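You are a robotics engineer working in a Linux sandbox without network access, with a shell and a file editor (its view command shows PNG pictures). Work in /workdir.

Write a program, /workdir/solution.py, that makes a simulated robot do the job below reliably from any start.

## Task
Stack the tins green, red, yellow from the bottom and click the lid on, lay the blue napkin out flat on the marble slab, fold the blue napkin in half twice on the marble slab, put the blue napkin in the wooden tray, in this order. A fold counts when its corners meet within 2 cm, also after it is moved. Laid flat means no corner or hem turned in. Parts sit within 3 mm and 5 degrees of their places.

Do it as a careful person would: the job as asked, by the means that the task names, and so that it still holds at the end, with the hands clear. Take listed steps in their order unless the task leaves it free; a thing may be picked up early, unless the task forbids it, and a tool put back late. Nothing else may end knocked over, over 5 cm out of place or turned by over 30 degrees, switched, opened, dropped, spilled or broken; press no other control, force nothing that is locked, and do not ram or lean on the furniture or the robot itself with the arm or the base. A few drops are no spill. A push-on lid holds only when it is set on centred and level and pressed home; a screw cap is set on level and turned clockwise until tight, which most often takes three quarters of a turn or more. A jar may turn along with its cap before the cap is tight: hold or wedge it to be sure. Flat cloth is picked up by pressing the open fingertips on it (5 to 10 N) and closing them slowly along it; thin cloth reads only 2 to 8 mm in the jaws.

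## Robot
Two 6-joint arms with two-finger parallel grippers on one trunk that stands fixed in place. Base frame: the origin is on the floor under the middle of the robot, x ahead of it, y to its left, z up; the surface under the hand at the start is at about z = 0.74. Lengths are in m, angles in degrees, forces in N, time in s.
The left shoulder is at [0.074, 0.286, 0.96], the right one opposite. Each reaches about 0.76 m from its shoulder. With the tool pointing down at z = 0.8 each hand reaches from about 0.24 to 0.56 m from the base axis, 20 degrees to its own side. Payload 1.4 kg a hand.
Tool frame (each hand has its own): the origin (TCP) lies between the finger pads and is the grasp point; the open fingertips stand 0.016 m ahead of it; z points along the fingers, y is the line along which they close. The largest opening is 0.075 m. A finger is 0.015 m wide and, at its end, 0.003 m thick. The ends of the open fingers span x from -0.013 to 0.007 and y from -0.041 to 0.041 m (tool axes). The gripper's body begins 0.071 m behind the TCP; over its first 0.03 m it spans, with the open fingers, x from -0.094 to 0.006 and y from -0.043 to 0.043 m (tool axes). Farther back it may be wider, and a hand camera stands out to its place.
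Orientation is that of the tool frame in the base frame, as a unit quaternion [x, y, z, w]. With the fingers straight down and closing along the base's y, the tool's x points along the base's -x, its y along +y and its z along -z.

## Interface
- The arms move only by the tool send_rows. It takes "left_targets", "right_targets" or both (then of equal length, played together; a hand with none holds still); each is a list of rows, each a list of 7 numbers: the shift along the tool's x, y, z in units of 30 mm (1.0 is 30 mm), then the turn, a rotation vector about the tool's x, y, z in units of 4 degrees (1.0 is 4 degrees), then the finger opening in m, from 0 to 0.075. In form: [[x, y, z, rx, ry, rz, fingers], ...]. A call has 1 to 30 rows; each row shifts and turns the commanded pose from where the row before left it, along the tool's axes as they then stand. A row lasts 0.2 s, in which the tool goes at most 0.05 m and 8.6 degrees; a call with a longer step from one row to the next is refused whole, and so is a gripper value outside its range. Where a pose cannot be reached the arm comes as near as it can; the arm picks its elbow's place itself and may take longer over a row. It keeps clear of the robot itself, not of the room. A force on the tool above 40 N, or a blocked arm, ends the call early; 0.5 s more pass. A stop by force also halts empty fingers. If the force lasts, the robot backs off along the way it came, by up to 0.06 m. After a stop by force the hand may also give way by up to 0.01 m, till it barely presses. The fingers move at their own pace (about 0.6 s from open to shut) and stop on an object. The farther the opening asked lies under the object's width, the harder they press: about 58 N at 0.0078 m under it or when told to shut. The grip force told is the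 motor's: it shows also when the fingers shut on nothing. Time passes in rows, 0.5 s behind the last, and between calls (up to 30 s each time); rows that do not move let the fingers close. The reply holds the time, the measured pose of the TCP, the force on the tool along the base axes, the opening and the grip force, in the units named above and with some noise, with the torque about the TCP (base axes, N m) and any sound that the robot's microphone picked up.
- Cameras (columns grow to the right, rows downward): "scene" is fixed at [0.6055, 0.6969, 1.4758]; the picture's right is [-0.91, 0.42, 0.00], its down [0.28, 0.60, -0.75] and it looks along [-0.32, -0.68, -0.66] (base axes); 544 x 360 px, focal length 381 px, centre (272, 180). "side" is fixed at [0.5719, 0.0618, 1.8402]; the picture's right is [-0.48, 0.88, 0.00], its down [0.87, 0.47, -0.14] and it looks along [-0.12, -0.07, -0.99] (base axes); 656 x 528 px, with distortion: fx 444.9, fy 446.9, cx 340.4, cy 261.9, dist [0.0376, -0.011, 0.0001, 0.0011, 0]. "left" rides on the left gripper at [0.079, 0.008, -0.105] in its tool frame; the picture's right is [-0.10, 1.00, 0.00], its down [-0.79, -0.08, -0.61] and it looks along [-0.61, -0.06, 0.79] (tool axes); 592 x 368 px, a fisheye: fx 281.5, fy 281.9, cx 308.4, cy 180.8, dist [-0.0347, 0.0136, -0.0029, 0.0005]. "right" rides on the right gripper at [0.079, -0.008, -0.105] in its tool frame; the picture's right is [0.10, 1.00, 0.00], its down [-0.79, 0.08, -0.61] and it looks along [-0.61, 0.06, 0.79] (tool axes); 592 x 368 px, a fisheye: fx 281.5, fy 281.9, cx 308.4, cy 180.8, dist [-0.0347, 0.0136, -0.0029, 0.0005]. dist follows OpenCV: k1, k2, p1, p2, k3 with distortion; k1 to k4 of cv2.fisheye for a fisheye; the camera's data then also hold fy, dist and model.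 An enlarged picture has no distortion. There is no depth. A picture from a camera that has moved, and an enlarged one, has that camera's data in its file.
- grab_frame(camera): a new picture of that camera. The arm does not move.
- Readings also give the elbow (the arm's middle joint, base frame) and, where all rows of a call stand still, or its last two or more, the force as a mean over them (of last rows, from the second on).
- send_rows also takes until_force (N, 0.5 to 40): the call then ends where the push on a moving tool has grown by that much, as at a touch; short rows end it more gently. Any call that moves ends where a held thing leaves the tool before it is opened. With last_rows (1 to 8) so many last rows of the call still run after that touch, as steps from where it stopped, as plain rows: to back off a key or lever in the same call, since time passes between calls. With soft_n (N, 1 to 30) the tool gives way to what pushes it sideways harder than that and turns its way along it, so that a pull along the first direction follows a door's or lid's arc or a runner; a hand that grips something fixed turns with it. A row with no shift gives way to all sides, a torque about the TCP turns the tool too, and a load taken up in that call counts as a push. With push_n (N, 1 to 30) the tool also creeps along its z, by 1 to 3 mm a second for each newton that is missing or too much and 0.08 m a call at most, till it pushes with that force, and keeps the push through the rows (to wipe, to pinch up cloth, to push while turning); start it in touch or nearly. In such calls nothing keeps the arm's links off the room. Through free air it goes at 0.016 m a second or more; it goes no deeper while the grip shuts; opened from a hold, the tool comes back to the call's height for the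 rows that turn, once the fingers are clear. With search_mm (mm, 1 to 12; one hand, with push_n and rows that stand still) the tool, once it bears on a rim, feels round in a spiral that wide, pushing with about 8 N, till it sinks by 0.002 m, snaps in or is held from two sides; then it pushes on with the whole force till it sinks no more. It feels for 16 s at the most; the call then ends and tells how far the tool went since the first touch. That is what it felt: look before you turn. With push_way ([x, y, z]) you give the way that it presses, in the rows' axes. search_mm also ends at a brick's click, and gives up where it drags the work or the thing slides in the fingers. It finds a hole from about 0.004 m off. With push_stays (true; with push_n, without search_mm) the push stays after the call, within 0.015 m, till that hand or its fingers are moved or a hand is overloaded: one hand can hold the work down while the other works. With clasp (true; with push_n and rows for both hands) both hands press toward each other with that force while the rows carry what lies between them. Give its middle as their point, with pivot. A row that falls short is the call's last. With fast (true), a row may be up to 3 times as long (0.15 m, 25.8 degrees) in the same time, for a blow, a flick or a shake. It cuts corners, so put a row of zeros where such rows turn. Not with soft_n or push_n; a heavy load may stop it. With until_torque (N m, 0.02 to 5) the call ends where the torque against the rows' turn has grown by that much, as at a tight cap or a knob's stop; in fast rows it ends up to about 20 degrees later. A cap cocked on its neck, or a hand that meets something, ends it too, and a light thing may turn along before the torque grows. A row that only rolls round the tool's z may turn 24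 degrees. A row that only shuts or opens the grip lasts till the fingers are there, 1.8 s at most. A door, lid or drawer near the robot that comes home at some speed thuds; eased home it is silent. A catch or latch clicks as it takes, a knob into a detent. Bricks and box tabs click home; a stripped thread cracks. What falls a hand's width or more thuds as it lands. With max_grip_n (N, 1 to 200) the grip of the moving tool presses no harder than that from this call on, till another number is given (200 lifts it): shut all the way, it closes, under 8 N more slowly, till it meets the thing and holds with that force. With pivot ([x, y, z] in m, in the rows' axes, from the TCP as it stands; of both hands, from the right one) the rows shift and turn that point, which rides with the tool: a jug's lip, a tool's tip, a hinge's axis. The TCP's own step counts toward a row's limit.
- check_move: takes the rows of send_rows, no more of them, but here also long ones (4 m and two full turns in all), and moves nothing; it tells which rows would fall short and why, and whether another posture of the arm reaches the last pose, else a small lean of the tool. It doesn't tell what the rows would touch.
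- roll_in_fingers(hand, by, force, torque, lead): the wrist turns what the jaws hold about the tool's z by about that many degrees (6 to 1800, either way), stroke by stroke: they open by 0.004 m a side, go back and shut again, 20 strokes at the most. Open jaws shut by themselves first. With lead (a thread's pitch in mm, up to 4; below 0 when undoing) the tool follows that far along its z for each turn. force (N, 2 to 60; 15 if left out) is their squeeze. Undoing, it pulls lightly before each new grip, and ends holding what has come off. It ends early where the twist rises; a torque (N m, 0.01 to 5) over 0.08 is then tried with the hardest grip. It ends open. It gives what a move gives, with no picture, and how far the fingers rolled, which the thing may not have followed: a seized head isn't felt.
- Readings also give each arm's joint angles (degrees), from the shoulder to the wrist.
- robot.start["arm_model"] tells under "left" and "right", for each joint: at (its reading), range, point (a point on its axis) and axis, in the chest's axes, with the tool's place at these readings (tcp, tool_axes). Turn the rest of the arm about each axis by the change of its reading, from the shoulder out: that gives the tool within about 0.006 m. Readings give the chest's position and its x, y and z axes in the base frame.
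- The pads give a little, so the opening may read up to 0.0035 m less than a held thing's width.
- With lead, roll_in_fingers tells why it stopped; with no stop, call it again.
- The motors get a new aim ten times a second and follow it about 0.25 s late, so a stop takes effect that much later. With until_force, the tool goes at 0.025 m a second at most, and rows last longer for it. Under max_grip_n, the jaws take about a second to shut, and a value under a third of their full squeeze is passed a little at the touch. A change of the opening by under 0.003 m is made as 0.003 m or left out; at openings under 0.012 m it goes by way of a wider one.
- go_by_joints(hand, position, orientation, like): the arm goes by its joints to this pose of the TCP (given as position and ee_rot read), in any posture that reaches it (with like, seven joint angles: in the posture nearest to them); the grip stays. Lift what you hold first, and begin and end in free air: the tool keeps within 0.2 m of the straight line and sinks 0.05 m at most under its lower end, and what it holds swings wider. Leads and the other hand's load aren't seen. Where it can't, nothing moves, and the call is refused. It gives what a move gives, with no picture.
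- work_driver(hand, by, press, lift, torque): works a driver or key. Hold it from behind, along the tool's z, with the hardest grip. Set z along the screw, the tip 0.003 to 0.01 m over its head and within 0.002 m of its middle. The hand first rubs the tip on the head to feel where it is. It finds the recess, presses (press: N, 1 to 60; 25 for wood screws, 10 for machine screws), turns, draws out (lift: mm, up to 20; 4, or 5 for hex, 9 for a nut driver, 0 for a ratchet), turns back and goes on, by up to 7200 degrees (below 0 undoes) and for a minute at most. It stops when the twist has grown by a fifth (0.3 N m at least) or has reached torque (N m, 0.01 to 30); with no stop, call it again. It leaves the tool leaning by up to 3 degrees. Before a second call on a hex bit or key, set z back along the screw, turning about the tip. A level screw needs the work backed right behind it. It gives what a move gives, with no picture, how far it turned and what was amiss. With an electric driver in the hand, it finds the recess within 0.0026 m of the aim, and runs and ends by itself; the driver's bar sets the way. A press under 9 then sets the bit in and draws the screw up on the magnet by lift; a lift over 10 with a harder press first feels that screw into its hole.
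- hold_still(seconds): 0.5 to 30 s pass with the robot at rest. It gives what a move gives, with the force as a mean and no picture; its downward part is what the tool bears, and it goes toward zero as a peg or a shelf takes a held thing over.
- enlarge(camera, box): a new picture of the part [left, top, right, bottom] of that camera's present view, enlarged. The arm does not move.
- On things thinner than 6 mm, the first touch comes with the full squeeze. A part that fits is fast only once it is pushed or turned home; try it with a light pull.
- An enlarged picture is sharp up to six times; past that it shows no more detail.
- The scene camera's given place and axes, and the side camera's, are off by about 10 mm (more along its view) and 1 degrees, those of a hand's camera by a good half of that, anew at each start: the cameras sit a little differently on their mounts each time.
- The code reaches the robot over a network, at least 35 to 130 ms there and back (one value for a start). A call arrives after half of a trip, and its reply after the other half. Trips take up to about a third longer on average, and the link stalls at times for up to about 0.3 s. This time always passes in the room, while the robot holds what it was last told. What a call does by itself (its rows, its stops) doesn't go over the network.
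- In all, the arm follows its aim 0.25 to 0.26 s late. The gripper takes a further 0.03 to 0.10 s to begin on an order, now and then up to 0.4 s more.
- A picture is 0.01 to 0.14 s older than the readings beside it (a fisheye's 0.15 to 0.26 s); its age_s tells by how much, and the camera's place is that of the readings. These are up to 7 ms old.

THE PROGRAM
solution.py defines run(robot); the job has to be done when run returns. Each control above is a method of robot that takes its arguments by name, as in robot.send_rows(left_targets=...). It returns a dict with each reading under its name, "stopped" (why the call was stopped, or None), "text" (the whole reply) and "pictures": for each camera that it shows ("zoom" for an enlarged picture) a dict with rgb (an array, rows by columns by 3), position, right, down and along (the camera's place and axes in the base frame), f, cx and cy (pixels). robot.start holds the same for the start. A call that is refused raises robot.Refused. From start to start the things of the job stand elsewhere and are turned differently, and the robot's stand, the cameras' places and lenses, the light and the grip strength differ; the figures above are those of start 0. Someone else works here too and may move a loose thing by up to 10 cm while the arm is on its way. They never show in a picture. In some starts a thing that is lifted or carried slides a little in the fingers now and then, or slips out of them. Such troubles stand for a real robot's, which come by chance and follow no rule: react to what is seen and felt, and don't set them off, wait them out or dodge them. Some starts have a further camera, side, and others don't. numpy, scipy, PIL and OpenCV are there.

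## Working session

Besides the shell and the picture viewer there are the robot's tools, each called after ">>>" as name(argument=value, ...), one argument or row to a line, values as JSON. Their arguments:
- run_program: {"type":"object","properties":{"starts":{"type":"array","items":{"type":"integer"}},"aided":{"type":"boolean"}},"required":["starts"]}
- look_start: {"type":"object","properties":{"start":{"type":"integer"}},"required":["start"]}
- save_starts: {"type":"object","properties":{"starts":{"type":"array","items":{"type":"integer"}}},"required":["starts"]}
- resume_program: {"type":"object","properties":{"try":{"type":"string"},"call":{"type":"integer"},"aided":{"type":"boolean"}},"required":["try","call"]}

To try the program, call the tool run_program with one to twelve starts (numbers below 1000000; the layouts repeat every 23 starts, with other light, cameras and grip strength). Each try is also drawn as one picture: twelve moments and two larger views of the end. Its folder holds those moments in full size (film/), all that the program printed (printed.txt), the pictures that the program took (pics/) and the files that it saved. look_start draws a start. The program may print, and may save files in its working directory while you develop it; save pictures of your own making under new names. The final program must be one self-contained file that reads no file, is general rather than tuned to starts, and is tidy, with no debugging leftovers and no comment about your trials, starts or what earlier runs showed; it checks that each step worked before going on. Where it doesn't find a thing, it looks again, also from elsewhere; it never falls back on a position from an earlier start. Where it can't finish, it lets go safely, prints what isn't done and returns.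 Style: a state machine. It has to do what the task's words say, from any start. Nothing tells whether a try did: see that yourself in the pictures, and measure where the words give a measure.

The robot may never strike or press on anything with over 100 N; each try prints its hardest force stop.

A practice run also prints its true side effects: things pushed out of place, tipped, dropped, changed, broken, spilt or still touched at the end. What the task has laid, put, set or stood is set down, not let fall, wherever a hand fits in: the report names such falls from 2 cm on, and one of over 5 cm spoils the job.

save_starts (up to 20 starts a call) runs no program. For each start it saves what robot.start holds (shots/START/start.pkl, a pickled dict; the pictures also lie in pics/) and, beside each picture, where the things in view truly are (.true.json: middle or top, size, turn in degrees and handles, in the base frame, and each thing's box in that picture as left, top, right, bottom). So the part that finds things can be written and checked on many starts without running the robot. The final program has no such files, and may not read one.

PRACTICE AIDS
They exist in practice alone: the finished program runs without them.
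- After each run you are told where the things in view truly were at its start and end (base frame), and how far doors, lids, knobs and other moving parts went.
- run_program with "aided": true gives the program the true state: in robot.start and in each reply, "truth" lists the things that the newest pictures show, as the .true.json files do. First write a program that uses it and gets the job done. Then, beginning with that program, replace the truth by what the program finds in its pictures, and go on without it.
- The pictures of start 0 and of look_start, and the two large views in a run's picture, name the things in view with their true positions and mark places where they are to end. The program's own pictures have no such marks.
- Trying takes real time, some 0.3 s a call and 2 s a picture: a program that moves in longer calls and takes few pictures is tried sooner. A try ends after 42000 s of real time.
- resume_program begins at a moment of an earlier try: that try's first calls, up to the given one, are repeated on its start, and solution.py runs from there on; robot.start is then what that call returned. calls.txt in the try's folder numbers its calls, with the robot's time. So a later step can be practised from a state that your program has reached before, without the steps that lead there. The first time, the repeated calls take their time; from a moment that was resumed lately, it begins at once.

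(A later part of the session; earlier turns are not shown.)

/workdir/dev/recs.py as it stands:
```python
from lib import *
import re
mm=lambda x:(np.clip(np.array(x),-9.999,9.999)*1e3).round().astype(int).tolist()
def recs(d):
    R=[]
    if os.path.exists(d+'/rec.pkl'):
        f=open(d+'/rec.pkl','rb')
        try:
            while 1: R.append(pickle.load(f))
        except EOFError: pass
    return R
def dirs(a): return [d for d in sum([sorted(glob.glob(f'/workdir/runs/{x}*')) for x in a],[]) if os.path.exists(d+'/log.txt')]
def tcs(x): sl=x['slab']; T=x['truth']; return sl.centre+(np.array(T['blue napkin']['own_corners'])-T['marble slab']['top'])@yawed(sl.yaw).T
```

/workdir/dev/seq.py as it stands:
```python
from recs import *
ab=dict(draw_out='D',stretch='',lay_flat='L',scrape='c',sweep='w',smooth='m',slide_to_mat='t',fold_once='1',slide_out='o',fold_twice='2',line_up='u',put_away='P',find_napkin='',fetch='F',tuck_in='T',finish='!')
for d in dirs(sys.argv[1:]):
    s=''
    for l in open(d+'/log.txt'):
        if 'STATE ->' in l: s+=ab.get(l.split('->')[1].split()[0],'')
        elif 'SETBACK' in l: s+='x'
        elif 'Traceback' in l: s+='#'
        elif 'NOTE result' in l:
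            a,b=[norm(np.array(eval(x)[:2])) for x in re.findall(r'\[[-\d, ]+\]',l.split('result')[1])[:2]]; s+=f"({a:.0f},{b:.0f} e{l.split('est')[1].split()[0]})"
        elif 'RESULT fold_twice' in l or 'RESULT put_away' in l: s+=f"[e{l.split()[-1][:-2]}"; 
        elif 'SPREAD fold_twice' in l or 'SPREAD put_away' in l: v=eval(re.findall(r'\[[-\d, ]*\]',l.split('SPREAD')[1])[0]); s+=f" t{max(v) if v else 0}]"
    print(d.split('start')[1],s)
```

>>> run_program(
  starts=[161,165,166,168,169,170,171,172,173,176,178,180],
  aided=true,
)

```text
start 161: the program ran to its end; ended at 1324 s after 872 calls; force stops 0; side effects: lunch napkin is still touched; picture: runs/235_start161/film.png
truly, at the start (base frame, m): green tiffin tin middle [0.337, 0.206, 0.763], turned 160.0 degrees; red tiffin tin middle [0.405, -0.297, 0.763], turned -81.0 degrees; yellow tiffin tin middle [0.341, 0.346, 0.763], turned -42.0 degrees; tiffin lid middle [0.407, -0.416, 0.754], turned 176.0 degrees; blue napkin middle [0.556, -0.423, 0.765], its own corners [[0.573, -0.392, 0.741], [0.646, -0.455, 0.744], [0.631, -0.39, 0.747], [0.474, -0.369, 0.741]], 16% lying open; marble slab top [0.46, -0.06, 0.75], turned -90.0 degrees; lunch tray top [0.535, 0.251, 0.745], turned -89.0 degrees; wooden tray middle [0.535, 0.251, 0.751], turned -89.0 degrees
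truly, at the end (base frame, m): green tiffin tin middle [0.337, 0.205, 0.763], turned 160.0 degrees; red tiffin tin middle [0.338, 0.206, 0.803], turned 11.0 degrees; yellow tiffin tin middle [0.338, 0.206, 0.843], turned -45.0 degrees; tiffin lid middle [0.338, 0.206, 0.874], turned -113.0 degrees; blue napkin middle [0.379, -0.327, 0.75], its own corners [[0.477, -0.194, 0.76], [0.473, -0.195, 0.759], [0.435, -0.449, 0.741], [0.441, -0.425, 0.744]], 43% lying open; marble slab top [0.46, -0.06, 0.75], turned -90.0 degrees; lunch tray top [0.535, 0.251, 0.745], turned -89.0 degrees

start 165: the program ran to its end; ended at 1706 s after 1126 calls; force stops 0; side effects: none; picture: runs/235_start165/film.png
truly, at the start (base frame, m): green tiffin tin middle [0.297, 0.412, 0.763], turned 11.0 degrees; red tiffin tin middle [0.221, -0.09, 0.763], turned -88.0 degrees; yellow tiffin tin middle [0.266, 0.525, 0.763], turned 1.0 degrees; tiffin lid middle [0.248, -0.215, 0.754], turned 120.0 degrees; blue napkin middle [0.47, -0.148, 0.764], its own corners [[0.456, -0.116, 0.741], [0.556, -0.129, 0.741], [0.475, -0.092, 0.743], [0.381, -0.144, 0.748]], 15% lying open; marble slab top [0.36, 0.14, 0.75], turned -90.0 degrees; lunch tray top [0.509, 0.459, 0.745], turned -96.0 degrees; wooden tray middle [0.509, 0.459, 0.751], turned -96.0 degrees
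truly, at the end (base frame, m): green tiffin tin middle [0.297, 0.411, 0.763], turned 11.0 degrees; red tiffin tin middle [0.297, 0.411, 0.803], turned -16.0 degrees; yellow tiffin tin middle [0.298, 0.411, 0.843], turned 2.0 degrees; tiffin lid middle [0.298, 0.411, 0.874], turned -141.0 degrees; blue napkin middle [0.407, 0.19, 0.754], its own corners [[0.374, 0.089, 0.755], [0.375, 0.093, 0.758], [0.376, 0.087, 0.761], [0.379, 0.101, 0.756]], 26% lying open; marble slab top [0.36, 0.14, 0.75], turned -90.0 degrees; lunch tray top [0.509, 0.459, 0.745], turned -96.0 degrees; wooden tray middle [0.509, 0.459, 0.751], turned -96.0 degrees

start 166: the program ran to its end; ended at 1527 s after 1011 calls; force stops 1, the hardest at 44 N; side effects: none; picture: runs/235_start166/film.png
truly, at the start (base frame, m): green tiffin tin middle [0.27, 0.437, 0.763], turned 123.0 degrees; red tiffin tin middle [0.344, -0.074, 0.763], turned -98.0 degrees; yellow tiffin tin middle [0.278, 0.566, 0.763], turned -89.0 degrees; tiffin lid middle [0.375, -0.193, 0.754], turned -13.0 degrees; blue napkin middle [0.513, -0.114, 0.762], its own corners [[0.524, -0.086, 0.741], [0.611, -0.138, 0.744], [0.543, -0.066, 0.755], [0.422, -0.077, 0.741]], 18% lying open; marble slab top [0.41, 0.19, 0.75], turned -90.0 degrees; lunch tray top [0.51, 0.513, 0.745], turned -84.0 degrees; wooden tray middle [0.51, 0.513, 0.751], turned -84.0 degrees
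truly, at the end (base frame, m): green tiffin tin middle [0.269, 0.437, 0.763], turned 127.0 degrees; red tiffin tin middle [0.268, 0.438, 0.803], turned -16.0 degrees; yellow tiffin tin middle [0.268, 0.439, 0.843], turned -88.0 degrees; tiffin lid middle [0.268, 0.439, 0.874], turned 128.0 degrees; blue napkin middle [0.491, 0.508, 0.749], its own corners [[0.42, 0.429, 0.746], [0.424, 0.424, 0.751], [0.422, 0.43, 0.75], [0.429, 0.423, 0.746]], 25% lying open; marble slab top [0.41, 0.19, 0.75], turned -90.0 degrees; lunch tray top [0.51, 0.513, 0.745], turned -84.0 degrees; wooden tray middle [0.51, 0.513, 0.751], turned -84.0 degrees

start 168: the program ran to its end; ended at 1681 s after 1111 calls; force stops 0; side effects: none; picture: runs/235_start168/film.png
truly, at the start (base frame, m): green tiffin tin middle [0.336, 0.523, 0.763], turned 39.0 degrees; red tiffin tin middle [0.386, 0.044, 0.763], turned -122.0 degrees; yellow tiffin tin middle [0.346, 0.654, 0.763], turned -77.0 degrees; tiffin lid middle [0.442, -0.085, 0.754], turned 172.0 degrees; blue napkin middle [0.638, 0.003, 0.763], its own corners [[0.634, 0.024, 0.741], [0.712, -0.054, 0.741], [0.673, 0.046, 0.741], [0.528, 0.056, 0.742]], 17% lying open; marble slab top [0.46, 0.29, 0.75], turned -90.0 degrees; lunch tray top [0.53, 0.602, 0.745], turned -90.0 degrees; wooden tray middle [0.53, 0.602, 0.751], turned -90.0 degrees
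truly, at the end (base frame, m): green tiffin tin middle [0.337, 0.524, 0.763], turned 39.0 degrees; red tiffin tin middle [0.337, 0.524, 0.803], turned -51.0 degrees; yellow tiffin tin middle [0.336, 0.525, 0.843], turned -74.0 degrees; tiffin lid middle [0.336, 0.525, 0.874], turned -115.0 degrees; blue napkin middle [0.459, 0.235, 0.753], its own corners [[0.371, 0.089, 0.759], [0.621, 0.258, 0.764], [0.627, 0.252, 0.751], [0.35, 0.105, 0.751]], 50% lying open; marble slab top [0.46, 0.29, 0.75], turned -90.0 degrees; lunch tray top [0.53, 0.602, 0.745], turned -90.0 degrees

start 169: the program ran to its end; ended at 1371 s after 832 calls; force stops 0; side effects: none; picture: runs/235_start169/film.png
truly, at the start (base frame, m): green tiffin tin middle [0.241, 0.425, 0.763], turned 129.0 degrees; red tiffin tin middle [0.276, -0.043, 0.763], turned -95.0 degrees; yellow tiffin tin middle [0.304, 0.574, 0.763], turned -34.0 degrees; tiffin lid middle [0.317, -0.199, 0.754], turned -62.0 degrees; blue napkin middle [0.479, -0.089, 0.761], its own corners [[0.47, -0.073, 0.741], [0.555, -0.134, 0.742], [0.531, -0.054, 0.741], [0.413, -0.05, 0.741]], 16% lying open; marble slab top [0.41, 0.19, 0.75], turned -90.0 degrees; lunch tray top [0.543, 0.513, 0.745], turned -95.0 degrees; wooden tray middle [0.543, 0.513, 0.751], turned -95.0 degrees
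truly, at the end (base frame, m): green tiffin tin middle [0.241, 0.425, 0.763], turned 129.0 degrees; red tiffin tin middle [0.241, 0.426, 0.803], turned -22.0 degrees; yellow tiffin tin middle [0.241, 0.426, 0.843], turned -34.0 degrees; tiffin lid middle [0.241, 0.426, 0.874], turned 72.0 degrees; blue napkin middle [0.55, 0.082, 0.754], its own corners [[0.528, 0.271, 0.751], [0.557, 0.158, 0.752], [0.494, -0.091, 0.741], [0.482, -0.02, 0.741]], 45% lying open; marble slab top [0.41, 0.19, 0.75], turned -90.0 degrees; lunch tray top [0.543, 0.513, 0.745], turned -95.0 degrees

start 170: the program ran to its end; ended at 1183 s after 754 calls; force stops 0; side effects: none; picture: runs/235_start170/film.png
truly, at the start (base frame, m): green tiffin tin middle [0.247, 0.169, 0.763], turned -90.0 degrees; red tiffin tin middle [0.252, -0.31, 0.763], turned -76.0 degrees; yellow tiffin tin middle [0.269, 0.29, 0.763], turned 128.0 degrees; tiffin lid middle [0.21, -0.449, 0.754], turned -61.0 degrees; blue napkin middle [0.487, -0.407, 0.765], its own corners [[0.482, -0.379, 0.741], [0.581, -0.429, 0.741], [0.509, -0.363, 0.752], [0.408, -0.371, 0.741]], 16% lying open; marble slab top [0.36, -0.06, 0.75], turned -90.0 degrees; lunch tray top [0.497, 0.27, 0.745], turned -90.0 degrees; wooden tray middle [0.497, 0.27, 0.751], turned -90.0 degrees
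truly, at the end (base frame, m): green tiffin tin middle [0.247, 0.17, 0.763], turned -90.0 degrees; red tiffin tin middle [0.247, 0.17, 0.803], turned -22.0 degrees; yellow tiffin tin middle [0.247, 0.171, 0.843], turned 132.0 degrees; tiffin lid middle [0.247, 0.171, 0.874], turned 11.0 degrees; blue napkin middle [0.533, -0.175, 0.757], its own corners [[0.471, -0.125, 0.754], [0.537, -0.263, 0.777], [0.385, -0.266, 0.741], [0.519, -0.037, 0.757]], 49% lying open; marble slab top [0.36, -0.06, 0.75], turned -90.0 degrees; lunch tray top [0.497, 0.27, 0.745], turned -90.0 degrees; wooden tray middle [0.497, 0.27, 0.751], turned -90.0 degrees

start 171: the program ran to its end; ended at 1253 s after 844 calls; force stops 0; side effects: none; picture: runs/235_start171/film.png
truly, at the start (base frame, m): green tiffin tin middle [0.289, 0.556, 0.763], turned -116.0 degrees; red tiffin tin middle [0.35, 0.052, 0.763], turned 179.0 degrees; yellow tiffin tin middle [0.296, 0.68, 0.763], turned 89.0 degrees; tiffin lid middle [0.334, -0.09, 0.754], turned 110.0 degrees; blue napkin middle [0.542, 0.022, 0.764], its own corners [[0.541, 0.05, 0.741], [0.631, -0.001, 0.741], [0.584, 0.057, 0.775], [0.444, 0.034, 0.74]], 18% lying open; marble slab top [0.41, 0.29, 0.75], turned -90.0 degrees; lunch tray top [0.497, 0.612, 0.745], turned -94.0 degrees; wooden tray middle [0.497, 0.612, 0.751], turned -94.0 degrees
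truly, at the end (base frame, m): green tiffin tin middle [0.289, 0.556, 0.763], turned -116.0 degrees; red tiffin tin middle [0.289, 0.557, 0.803], turned -110.0 degrees; yellow tiffin tin middle [0.289, 0.558, 0.843], turned 88.0 degrees; tiffin lid middle [0.289, 0.558, 0.874], turned -175.0 degrees; blue napkin middle [0.499, 0.611, 0.748], its own corners [[0.423, 0.539, 0.749], [0.42, 0.539, 0.746], [0.424, 0.551, 0.765], [0.434, 0.556, 0.758]], 25% lying open; marble slab top [0.41, 0.29, 0.75], turned -90.0 degrees; lunch tray top [0.497, 0.612, 0.745], turned -94.0 degrees; wooden tray middle [0.497, 0.612, 0.751], turned -94.0 degrees

start 172: the program ran to its end; ended at 1430 s after 958 calls; force stops 0; side effects: none; picture: runs/235_start172/film.png
truly, at the start (base frame, m): green tiffin tin middle [0.204, 0.473, 0.763], turned -143.0 degrees; red tiffin tin middle [0.229, 0.002, 0.763], turned -90.0 degrees; yellow tiffin tin middle [0.226, 0.633, 0.763], turned -52.0 degrees; tiffin lid middle [0.257, -0.121, 0.754], turned 158.0 degrees; blue napkin middle [0.496, -0.026, 0.765], its own corners [[0.506, 0.001, 0.741], [0.571, -0.073, 0.741], [0.549, 0.01, 0.747], [0.41, -0.006, 0.741]], 17% lying open; marble slab top [0.36, 0.24, 0.75], turned -90.0 degrees; lunch tray top [0.44, 0.571, 0.745], turned -89.0 degrees; wooden tray middle [0.44, 0.571, 0.751], turned -89.0 degrees
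truly, at the end (base frame, m): green tiffin tin middle [0.204, 0.473, 0.763], turned -143.0 degrees; red tiffin tin middle [0.203, 0.474, 0.803], turned -17.0 degrees; yellow tiffin tin middle [0.203, 0.475, 0.843], turned -50.0 degrees; tiffin lid middle [0.203, 0.475, 0.874], turned -119.0 degrees; blue napkin middle [0.437, 0.56, 0.749], its own corners [[0.386, 0.474, 0.746], [0.392, 0.482, 0.766], [0.39, 0.465, 0.766], [0.382, 0.477, 0.75]], 26% lying open; marble slab top [0.36, 0.24, 0.75], turned -90.0 degrees; lunch tray top [0.44, 0.571, 0.745], turned -89.0 degrees; wooden tray middle [0.44, 0.571, 0.751], turned -89.0 degrees

start 173: the program ran to its end; ended at 1711 s after 1212 calls; force stops 0; side effects: none; picture: runs/235_start173/film.png
truly, at the start (base frame, m): green tiffin tin middle [0.26, 0.551, 0.763], turned -24.0 degrees; red tiffin tin middle [0.317, 0.032, 0.763], turned 156.0 degrees; yellow tiffin tin middle [0.288, 0.695, 0.763], turned 36.0 degrees; tiffin lid middle [0.317, -0.096, 0.754], turned -175.0 degrees; blue napkin middle [0.559, -0.014, 0.765], its own corners [[0.563, 0.01, 0.741], [0.651, -0.032, 0.743], [0.579, 0.042, 0.743], [0.472, -0.009, 0.745]], 16% lying open; marble slab top [0.41, 0.29, 0.75], turned -90.0 degrees; lunch tray top [0.482, 0.605, 0.745], turned -93.0 degrees; wooden tray middle [0.482, 0.605, 0.751], turned -93.0 degrees
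truly, at the end (base frame, m): green tiffin tin middle [0.26, 0.551, 0.763], turned -20.0 degrees; red tiffin tin middle [0.26, 0.551, 0.803], turned -123.0 degrees; yellow tiffin tin middle [0.26, 0.552, 0.843], turned 52.0 degrees; tiffin lid middle [0.26, 0.552, 0.874], turned -94.0 degrees; blue napkin middle [0.486, 0.603, 0.749], its own corners [[0.4, 0.531, 0.752], [0.414, 0.529, 0.748], [0.414, 0.528, 0.749], [0.419, 0.532, 0.751]], 26% lying open; marble slab top [0.41, 0.29, 0.75], turned -90.0 degrees; lunch tray top [0.482, 0.605, 0.745], turned -93.0 degrees; wooden tray middle [0.482, 0.605, 0.751], turned -93.0 degrees

start 176: the program ran to its end; ended at 1447 s after 937 calls; force stops 0; side effects: lunch napkin is still touched; picture: runs/235_start176/film.png
truly, at the start (base frame, m): green tiffin tin middle [0.295, 0.54, 0.763], turned -90.0 degrees; red tiffin tin middle [0.307, 0.056, 0.763], turned -113.0 degrees; yellow tiffin tin middle [0.277, 0.66, 0.763], turned 119.0 degrees; tiffin lid middle [0.272, -0.083, 0.754], turned 131.0 degrees; blue napkin middle [0.556, 0.024, 0.76], its own corners [[0.559, 0.053, 0.741], [0.631, -0.002, 0.742], [0.59, 0.061, 0.778], [0.464, 0.024, 0.741]], 21% lying open; marble slab top [0.41, 0.29, 0.75], turned -90.0 degrees; lunch tray top [0.468, 0.6, 0.745], turned -89.0 degrees; wooden tray middle [0.468, 0.6, 0.751], turned -89.0 degrees
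truly, at the end (base frame, m): green tiffin tin middle [0.27, 0.573, 0.763], turned -94.0 degrees; red tiffin tin middle [0.27, 0.573, 0.803], turned -37.0 degrees; yellow tiffin tin middle [0.27, 0.574, 0.843], turned 128.0 degrees; tiffin lid middle [0.27, 0.574, 0.874], turned -93.0 degrees; blue napkin middle [0.349, -0.267, 0.753], its own corners [[0.264, -0.163, 0.741], [0.294, -0.361, 0.741], [0.29, -0.342, 0.743], [0.398, -0.094, 0.746]], 36% lying open; marble slab top [0.41, 0.29, 0.75], turned -90.0 degrees; lunch tray top [0.468, 0.601, 0.745], turned -90.0 degrees

start 178: the program ran to its end; ended at 1536 s after 987 calls; force stops 0; side effects: none; picture: runs/235_start178/film.png
truly, at the start (base frame, m): green tiffin tin middle [0.399, 0.152, 0.763], turned -108.0 degrees; red tiffin tin middle [0.382, -0.341, 0.763], turned -87.0 degrees; yellow tiffin tin middle [0.355, 0.289, 0.763], turned -124.0 degrees; tiffin lid middle [0.452, -0.467, 0.754], turned 94.0 degrees; blue napkin middle [0.628, -0.393, 0.762], its own corners [[0.625, -0.359, 0.741], [0.715, -0.406, 0.741], [0.668, -0.347, 0.76], [0.572, -0.343, 0.741]], 15% lying open; marble slab top [0.51, -0.11, 0.75], turned -90.0 degrees; lunch tray top [0.606, 0.217, 0.745], turned -86.0 degrees; wooden tray middle [0.606, 0.217, 0.751], turned -86.0 degrees
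truly, at the end (base frame, m): green tiffin tin middle [0.399, 0.152, 0.763], turned -108.0 degrees; red tiffin tin middle [0.4, 0.153, 0.803], turned -39.0 degrees; yellow tiffin tin middle [0.401, 0.153, 0.843], turned -125.0 degrees; tiffin lid middle [0.401, 0.153, 0.874], turned 166.0 degrees; blue napkin middle [0.511, -0.088, 0.752], its own corners [[0.369, -0.247, 0.751], [0.364, 0.049, 0.76], [0.66, 0.066, 0.755], [0.661, -0.227, 0.764]], 93% lying open; marble slab top [0.51, -0.11, 0.75], turned -90.0 degrees; lunch tray top [0.606, 0.217, 0.745], turned -86.0 degrees; wooden tray middle [0.606, 0.217, 0.751], turned -86.0 degrees

start 180: the program ran to its end; ended at 1318 s after 845 calls; force stops 0; side effects: none; picture: runs/235_start180/film.png
truly, at the start (base frame, m): green tiffin tin middle [0.305, 0.286, 0.763], turned -65.0 degrees; red tiffin tin middle [0.314, -0.191, 0.763], turned -94.0 degrees; yellow tiffin tin middle [0.301, 0.412, 0.763], turned -100.0 degrees; tiffin lid middle [0.418, -0.315, 0.754], turned 118.0 degrees; blue napkin middle [0.578, -0.245, 0.765], its own corners [[0.585, -0.218, 0.741], [0.664, -0.288, 0.742], [0.629, -0.214, 0.753], [0.497, -0.205, 0.742]], 16% lying open; marble slab top [0.46, 0.04, 0.75], turned -90.0 degrees; lunch tray top [0.495, 0.361, 0.745], turned -93.0 degrees; wooden tray middle [0.495, 0.361, 0.751], turned -93.0 degrees
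truly, at the end (base frame, m): green tiffin tin middle [0.315, 0.314, 0.763], turned -64.0 degrees; red tiffin tin middle [0.316, 0.314, 0.803], turned -77.0 degrees; yellow tiffin tin middle [0.317, 0.314, 0.843], turned -99.0 degrees; tiffin lid middle [0.317, 0.314, 0.874], turned -99.0 degrees; blue napkin middle [0.604, -0.059, 0.758], its own corners [[0.576, 0.097, 0.751], [0.548, 0.007, 0.755], [0.612, -0.238, 0.788], [0.518, -0.012, 0.756]], 35% lying open; marble slab top [0.46, 0.04, 0.75], turned -90.0 degrees; lunch tray top [0.495, 0.361, 0.745], turned -93.0 degrees; wooden tray middle [0.495, 0.361, 0.751], turned -93.0 degrees
```

```bash
cd /workdir/dev && python3 seq.py 235 | cut -c1-900; grep -h -A12 Traceback ../runs/235*/log.txt | tail -30 | cut -c1-200; grep SETBACK ../runs/235*/log.txt | sed 's/.*235_start//; s/.log.txt//' | cut -c1-170
```

```text
161 DxDDDLcwcmmt1(11,16 e14)DxD
165 DLcwcmwc1(11,14 e31)DDDLcwcmwmmmt1(9,11 e5)oo2[eu t14]P
166 xxDDDLcwmm1(13,27 e22)DLcw1(6,4 e7)ooo2[eu t9]P[e! t11]
168 xxDxDLcw1(8,7 e4)ooo2[eu t10]P[e! t7]DDLxLcmwmmm1(8,24 e12)oo2x2xD
169 DDLcwcmwcwLDLcwt1(29,15 e37)DDL
170 xDDDxDDDDL
171 DDDxDLcmxmx1(2,14 e13)oooo2[eu t25]PxuPxuP[eT t25]!
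172 xDDLcwm1(2,6 e5)oo2[eD t35]cmm1(2,3 e3)oo2[eu t24]P[e! t22]
173 xDDLcw1(8,2 e3)oo2[eu t18]P[e! t16]DxDLcmmwmm1(13,1 e14)oo2[eu t20]P[eT t19]!
176 xDLcwcmm1(15,6 e9)ooo2[eu t23]P[e! t21]DD
178 DLcwcmwcmmm1(6,17 e9)oooo2[e99D t47]DDLc
180 DLcwcmw1(4,9 e8)ooo2[e99D t28]DxDD
161:[359 431s 722r] SETBACK draw_out Setback('the cloth did not come up between the fingers') ['draw_out', 'draw_out', 'take_corner', 'take_hem', '_pn', 'pinch']
161:[820 1232s 3713r] SETBACK draw_out Setback('the top layer did not come up') ['draw_out', 'draw_out', 'take_corner', 'take_top_layer']
166:[151 190s 188r] SETBACK move_part Setback('stopped in row 1 (left hand): the force on the tool passed its limit at 44 N (the readings are from after the stop); the co
166:[161 202s 203r] SETBACK move_part Setback('the green part is not where it was') ['move_part', 'move_next', 'check_stack', 'refind']
168:[119 145s 138r] SETBACK move_part Setback('the red part is not where it was') ['move_part', 'move_next', 'pick_up', 'refind']
168:[259 288s 294r] SETBACK move_part Setback('stopped in row 5 (left hand): the held thing left the tool; the commanded pose is now the measured one') ['move_part', 'mov
168:[334 380s 437r] SETBACK draw_out Setback('stopped in row 4 (right hand): the held thing left the tool; the commanded pose is now the measured one') ['draw_out', 'draw
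168:[803 1180s 3180r] SETBACK lay_flat Setback('the cloth did not come up between the fingers') ['lay_flat', 'lay_flat', 'take_near_hem', '_pn', 'pinch']
168:[1084 1632s 4108r] SETBACK fold_twice Setback('the fingers did not catch both layers') ['fold_twice', 'fold_twice', 'scoop']
168:[1105 1671s 4144r] SETBACK fold_twice Setback('the fingers did not catch both layers') ['fold_twice', 'fold_twice', 'scoop']
170:[194 237s 226r] SETBACK move_part Setback('stopped in row 9 (left hand): the held thing left the tool; the commanded pose is now the measured one') ['move_part', 'mov
170:[516 725s 1916r] SETBACK draw_out Setback('the napkin is not in sight') ['draw_out', 'draw_out', 'observe', '__init__']
171:[378 545s 1559r] SETBACK stretch Setback('the cloth did not come up between the fingers') ['stretch', 'stretch', 'take_hem', '_pn', 'pinch']
171:[481 739s 2149r] SETBACK smooth Setback('the napkin cannot be reached there') ['smooth', 'smooth', 'pull_apart', 'touch']
171:[491 752s 2160r] SETBACK smooth Setback('the napkin cannot be reached there') ['smooth', 'smooth', 'pull_apart', 'touch']
171:[733 1102s 3196r] SETBACK put_away Setback('the cloth did not come up between the fingers') ['put_away', 'put_away', 'put_away', '_pn', 'pinch']
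171:[764 1143s 3329r] SETBACK put_away Setback('the cloth did not come up between the fingers') ['put_away', 'put_away', 'put_away', '_pn', 'pinch']
172:[226 256s 260r] SETBACK move_part Setback('stopped in row 7 (left hand): the held thing left the tool; the commanded pose is now the measured one') ['move_part', 'mov
173:[184 206s 203r] SETBACK move_part Setback('stopped in row 6 (left hand): the held thing left the tool; the commanded pose is now the measured one') ['move_part', 'mov
173:[788 1054s 2791r] SETBACK draw_out Setback('the napkin cannot be reached there') ['draw_out', 'draw_out', 'take_corner', 'take_top_layer', 'touch']
176:[136 170s 164r] SETBACK move_part Setback('the stack is not where it was') ['move_part', 'move_next', 'aim_at_stack']
180:[780 1196s 3665r] SETBACK draw_out Setback('the napkin is not in sight') ['draw_out', 'draw_out', 'observe', '__init__']
```

```bash
cd /workdir; ls -la src; wc -l src/*.py; ls runs | tail -15; cat src/f_job.py
```

```text
total 152
drwxr-xr-x  2 agent agent  4096 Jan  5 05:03 .
drwxr-xr-x 12 agent agent  4096 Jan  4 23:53 ..
-rw-r--r--  1 agent agent  9337 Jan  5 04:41 a_geometry.py
-rw-r--r--  1 agent agent  8378 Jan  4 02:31 b1_view.py
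-rw-r--r--  1 agent agent  6784 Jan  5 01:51 b2_tiffin.py
-rw-r--r--  1 agent agent 11233 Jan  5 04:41 b3_napkin.py
-rw-r--r--  1 agent agent 25242 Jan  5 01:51 c_rig.py
-rw-r--r--  1 agent agent 13204 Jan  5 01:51 d_tiffin.py
-rw-r--r--  1 agent agent 18512 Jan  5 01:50 e_cloth.py
-rw-r--r--  1 agent agent 26625 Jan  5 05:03 e_napkin.py
-rw-r--r--  1 agent agent  6579 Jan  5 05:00 f_job.py
   244 src/a_geometry.py
   180 src/b1_view.py
   127 src/b2_tiffin.py
   196 src/b3_napkin.py
   470 src/c_rig.py
   269 src/d_tiffin.py
   323 src/e_cloth.py
   457 src/e_napkin.py
   169 src/f_job.py
  2435 total
232_start139
233_start139
234_start139
235_start161
235_start165
235_start166
235_start168
235_start169
235_start170
235_start171
235_start172
235_start173
235_start176
235_start178
235_start180


# ---------------------------------------------------------------- the job

class Job:
    """The state machine: each state is a method that returns the name of the next one."""

    AFTER_SETBACK = {"calibrate": "calibrate", "find_parts": "find_parts", "move_part": "find_parts"}
    MOST_VISITS = {"calibrate": 5, "find_parts": 12, "move_part": 30}
    MOST_SETBACKS_IN_A_ROW, MOST_PULLS, MOST_SECONDS = 6, 4, 9000
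    REMEDIES = ("scrape", "sweep", "scrape", "smooth", "sweep", "scrape", "sweep")
    FIRST_FOLD, SECOND_FOLD = (0.0125, 0.014, 0.02), (0.0155, 0.017, 0.022)

    def __init__(self, robot):
        self.rig = Rig(robot)
        self.tiffin, self.napkin = Tiffin(self.rig), Napkin(self.rig)
        self.state, self.visits, self.setbacks = "calibrate", collections.Counter(), 0
        self.folds, self.draws, self.layings, self.remedies, self.pulls = 0, 0, 0, 0, 0

    def calibrate(self):
        self.rig.locate_slab()
        self.rig.calibrate()
        return "find_parts"

    def find_parts(self):
        if self.tiffin.next is None:
            return "find_napkin"
        self.tiffin.survey()
        return "move_part"

    def move_part(self):
        self.tiffin.move_next()
        return "move_part" if self.tiffin.next else "find_napkin"

    def find_napkin(self):
        self.napkin.search()
        return self.next_for_napkin()

    def next_for_napkin(self):
        """The state that follows from how the napkin lies; a fold only counts while the napkin keeps its shape."""
        napkin = self.napkin
        if self.folds == 2 and napkin.is_quartered():
            napkin.locate_tray()
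            if napkin.is_in_tray():
                return "finish"
            return "tuck_in" if self.rig.tray.beyond(napkin.cloth.centre) < -0.055 else "line_up"
        if self.folds == 1 and napkin.is_halved():
            return "fold_twice" if napkin.overhangs() else "slide_out"
        self.folds = 0
        if napkin.is_flat():
            if napkin.slack_line() and self.pulls < self.MOST_PULLS:
                return "smooth"
            return "fold_once" if napkin.lies_at(napkin.mat) and napkin.is_on_slab() else "slide_to_mat"
        if napkin.is_nearly_flat() and self.remedies < len(self.REMEDIES):
            self.remedies += 1
            return self.REMEDIES[self.remedies - 1]
        if napkin.shows_near_hem() and not napkin.is_folded() and self.layings < 2:
            return "lay_flat"
        return "draw_out" if napkin.is_in_reach() else "fetch"

    def fetch(self):
        self.napkin.fetch()
        return "find_napkin"

    def draw_out(self):
        stays_doubled = self.draws % 3 == 2 or self.layings and self.napkin.cloth.share < 0.55
        self.draws, self.layings, self.remedies, self.pulls = self.draws + 1, 0, 0, 0
        self.napkin.draw_out(peel=stays_doubled)
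        return "stretch"

    def stretch(self):
        self.napkin.stretch()
        return self.next_for_napkin()

    def lay_flat(self):
        self.layings, self.remedies, self.pulls = self.layings + 1, 0, 0
        self.napkin.lay_flat()
        return self.next_for_napkin()

    def scrape(self):
        self.napkin.scrape()
        return self.next_for_napkin()

    def sweep(self):
        self.napkin.sweep()
        return self.next_for_napkin()

    def smooth(self):
        if self.napkin.slack_line():
            self.pulls += 1
            self.napkin.smooth()
        return self.next_for_napkin()

    def slide_to_mat(self):
        self.pulls = self.MOST_PULLS
        self.napkin.slide_to(self.napkin.mat, self.napkin.skew_to(self.rig.slab))
        return self.next_for_napkin()

    def tolerance(self, limits):
        """By how much a fold's corners may seem to miss: little while there is time to fold again, and the task's measure at last."""
        return np.interp(self.rig.time / self.MOST_SECONDS, (0, 0.65, 0.9), limits)

    def fold_once(self):
        self.folds = 1 if self.napkin.fold_once() <= self.tolerance(self.FIRST_FOLD) else 0
        return self.next_for_napkin()

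    def slide_out(self):
        self.napkin.slide_out()
        return self.next_for_napkin()

    def fold_twice(self):
        self.folds = 2 if self.napkin.fold_twice() <= self.tolerance(self.SECOND_FOLD) else 0
        return self.next_for_napkin()

    def line_up(self):
        if self.rig.slab.beyond(self.napkin.cloth.centre) < -0.04:
            self.napkin.line_up()
        return "put_away" if self.napkin.is_quartered() else "find_napkin"

    def put_away(self):
        self.folds = 2 if self.napkin.put_away() <= self.tolerance(self.SECOND_FOLD) + 0.002 else 0
        return self.next_for_napkin()

    def tuck_in(self):
        self.napkin.slide_to(self.rig.tray.centre, self.napkin.skew_to(self.rig.tray))
        return self.next_for_napkin()

    def finish(self):
        for arm in self.rig.arms:
            self.rig.rest(arm)
        return "done"

    def step(self):
        """Runs one state; after a setback the hands put down what they hold, and the robot looks again."""
        try:
            self.state, self.setbacks = getattr(self, self.state)(), 0
        except (Setback, self.rig.robot.Refused) as setback:
            self.report(setback)
            self.state, self.setbacks = self.AFTER_SETBACK.get(self.state, "find_napkin"), self.setbacks + 1
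            with contextlib.suppress(Setback, self.rig.robot.Refused):
                self.tiffin.put_back()
                self.napkin.put_down()

    def report(self, setback):
        print(f"Setback in {self.state}: {setback}")

    def left_to_do(self):
        stacking = ["click the lid on" if name == "lid" else f"stack the {name} tin" for name in PARTS[len(self.tiffin.stack):]]
        folding = ["lay the napkin flat and fold it", "fold the napkin a second time", "put the napkin in the tray"]
        return stacking + folding[self.folds:]

    def has_patience(self):
        return (self.visits[self.state] < self.MOST_VISITS.get(self.state, np.inf)
                and self.setbacks < self.MOST_SETBACKS_IN_A_ROW and self.rig.time < self.MOST_SECONDS + 300 * self.folds)

    def run(self):
        while self.state != "done" and self.has_patience():
            self.visits[self.state] += 1
            self.step()
        if self.state == "done":
            print("The job is done.")
            return
        with contextlib.suppress(Setback, self.rig.robot.Refused):
            self.finish()
        print("Not done: " + "; ".join(self.left_to_do()) + ".")


def run(robot):
    Job(robot).run()
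```

```bash
cd /workdir; grep -E "RESULT (fold_twice|put_away|tuck_in)|NOTE (visible|uncovered)" runs/235*/log.txt | cut -c1-260 | head -60
```

```text
runs/235_start165/log.txt:[1088 1655s 4430r] NOTE uncovered 22
runs/235_start165/log.txt:[1106 1678s 4466r] NOTE visible 22 W 156 skew None
runs/235_start165/log.txt:[1106 1678s 4466r]   RESULT fold_twice 22
runs/235_start166/log.txt:[950 1433s 3709r] NOTE uncovered 24
runs/235_start166/log.txt:[964 1461s 3781r] NOTE visible 8 W 155 skew None
runs/235_start166/log.txt:[964 1461s 3781r]   RESULT fold_twice 8
runs/235_start166/log.txt:[1004 1519s 3971r] NOTE visible 6 W 154 skew 0
runs/235_start166/log.txt:[1004 1519s 3971r]   RESULT put_away 6
runs/235_start168/log.txt:[608 834s 1741r] NOTE uncovered 31
runs/235_start168/log.txt:[622 855s 1794r] NOTE visible 6 W 159 skew None
runs/235_start168/log.txt:[622 855s 1794r]   RESULT fold_twice 6
runs/235_start168/log.txt:[662 909s 2033r] NOTE visible 2 W 156 skew 5
runs/235_start168/log.txt:[662 909s 2033r]   RESULT put_away 2
runs/235_start171/log.txt:[689 1036s 2960r] NOTE uncovered 27
runs/235_start171/log.txt:[703 1059s 3024r] NOTE visible 14 W 159 skew None
runs/235_start171/log.txt:[703 1059s 3024r]   RESULT fold_twice 14
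runs/235_start171/log.txt:[811 1211s 3576r] NOTE visible 19 W 159 skew -8
runs/235_start171/log.txt:[811 1211s 3576r]   RESULT put_away 19
runs/235_start172/log.txt:[623 901s 2334r] NOTE uncovered 35
runs/235_start172/log.txt:[637 924s 2400r] NOTE visible 49 W 156 skew None
runs/235_start172/log.txt:[637 924s 2400r]   RESULT fold_twice 49
runs/235_start172/log.txt:[898 1339s 3744r] NOTE uncovered 15
runs/235_start172/log.txt:[912 1360s 3797r] NOTE visible 11 W 150 skew None
runs/235_start172/log.txt:[912 1360s 3797r]   RESULT fold_twice 12
runs/235_start172/log.txt:[951 1422s 4044r] NOTE visible 11 W 153 skew -9
runs/235_start172/log.txt:[951 1422s 4044r]   RESULT put_away 11
runs/235_start173/log.txt:[687 909s 2345r] NOTE uncovered 26
runs/235_start173/log.txt:[701 931s 2405r] NOTE visible 13 W 161 skew None
runs/235_start173/log.txt:[701 931s 2405r]   RESULT fold_twice 13
runs/235_start173/log.txt:[753 999s 2640r] NOTE visible 20 W 166 skew -10
runs/235_start173/log.txt:[753 999s 2640r]   RESULT put_away 20
runs/235_start173/log.txt:[1118 1590s 4196r] NOTE uncovered 27
runs/235_start173/log.txt:[1136 1615s 4236r] NOTE visible 23 W 164 skew -10
runs/235_start173/log.txt:[1136 1615s 4236r]   RESULT fold_twice 23
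runs/235_start173/log.txt:[1175 1672s 4391r] NOTE visible 22 W 172 skew -8
runs/235_start173/log.txt:[1175 1672s 4391r]   RESULT put_away 22
runs/235_start176/log.txt:[700 1009s 2146r] NOTE uncovered 20
runs/235_start176/log.txt:[718 1034s 2205r] NOTE visible 11 W 156 skew None
runs/235_start176/log.txt:[718 1034s 2205r]   RESULT fold_twice 11
runs/235_start176/log.txt:[760 1097s 2436r] NOTE visible 8 W 162 skew -8
runs/235_start176/log.txt:[760 1097s 2436r]   RESULT put_away 8
runs/235_start178/log.txt:[800 1164s 2523r] NOTE uncovered 20
runs/235_start178/log.txt:[811 1182s 2578r] NOTE visible 9999 W 159 skew None
runs/235_start178/log.txt:[811 1182s 2578r]   RESULT fold_twice 9999
runs/235_start180/log.txt:[648 937s 2294r] NOTE uncovered 21
runs/235_start180/log.txt:[658 953s 2353r] NOTE visible 9999 W 175 skew None
runs/235_start180/log.txt:[658 953s 2353r]   RESULT fold_twice 9999
```

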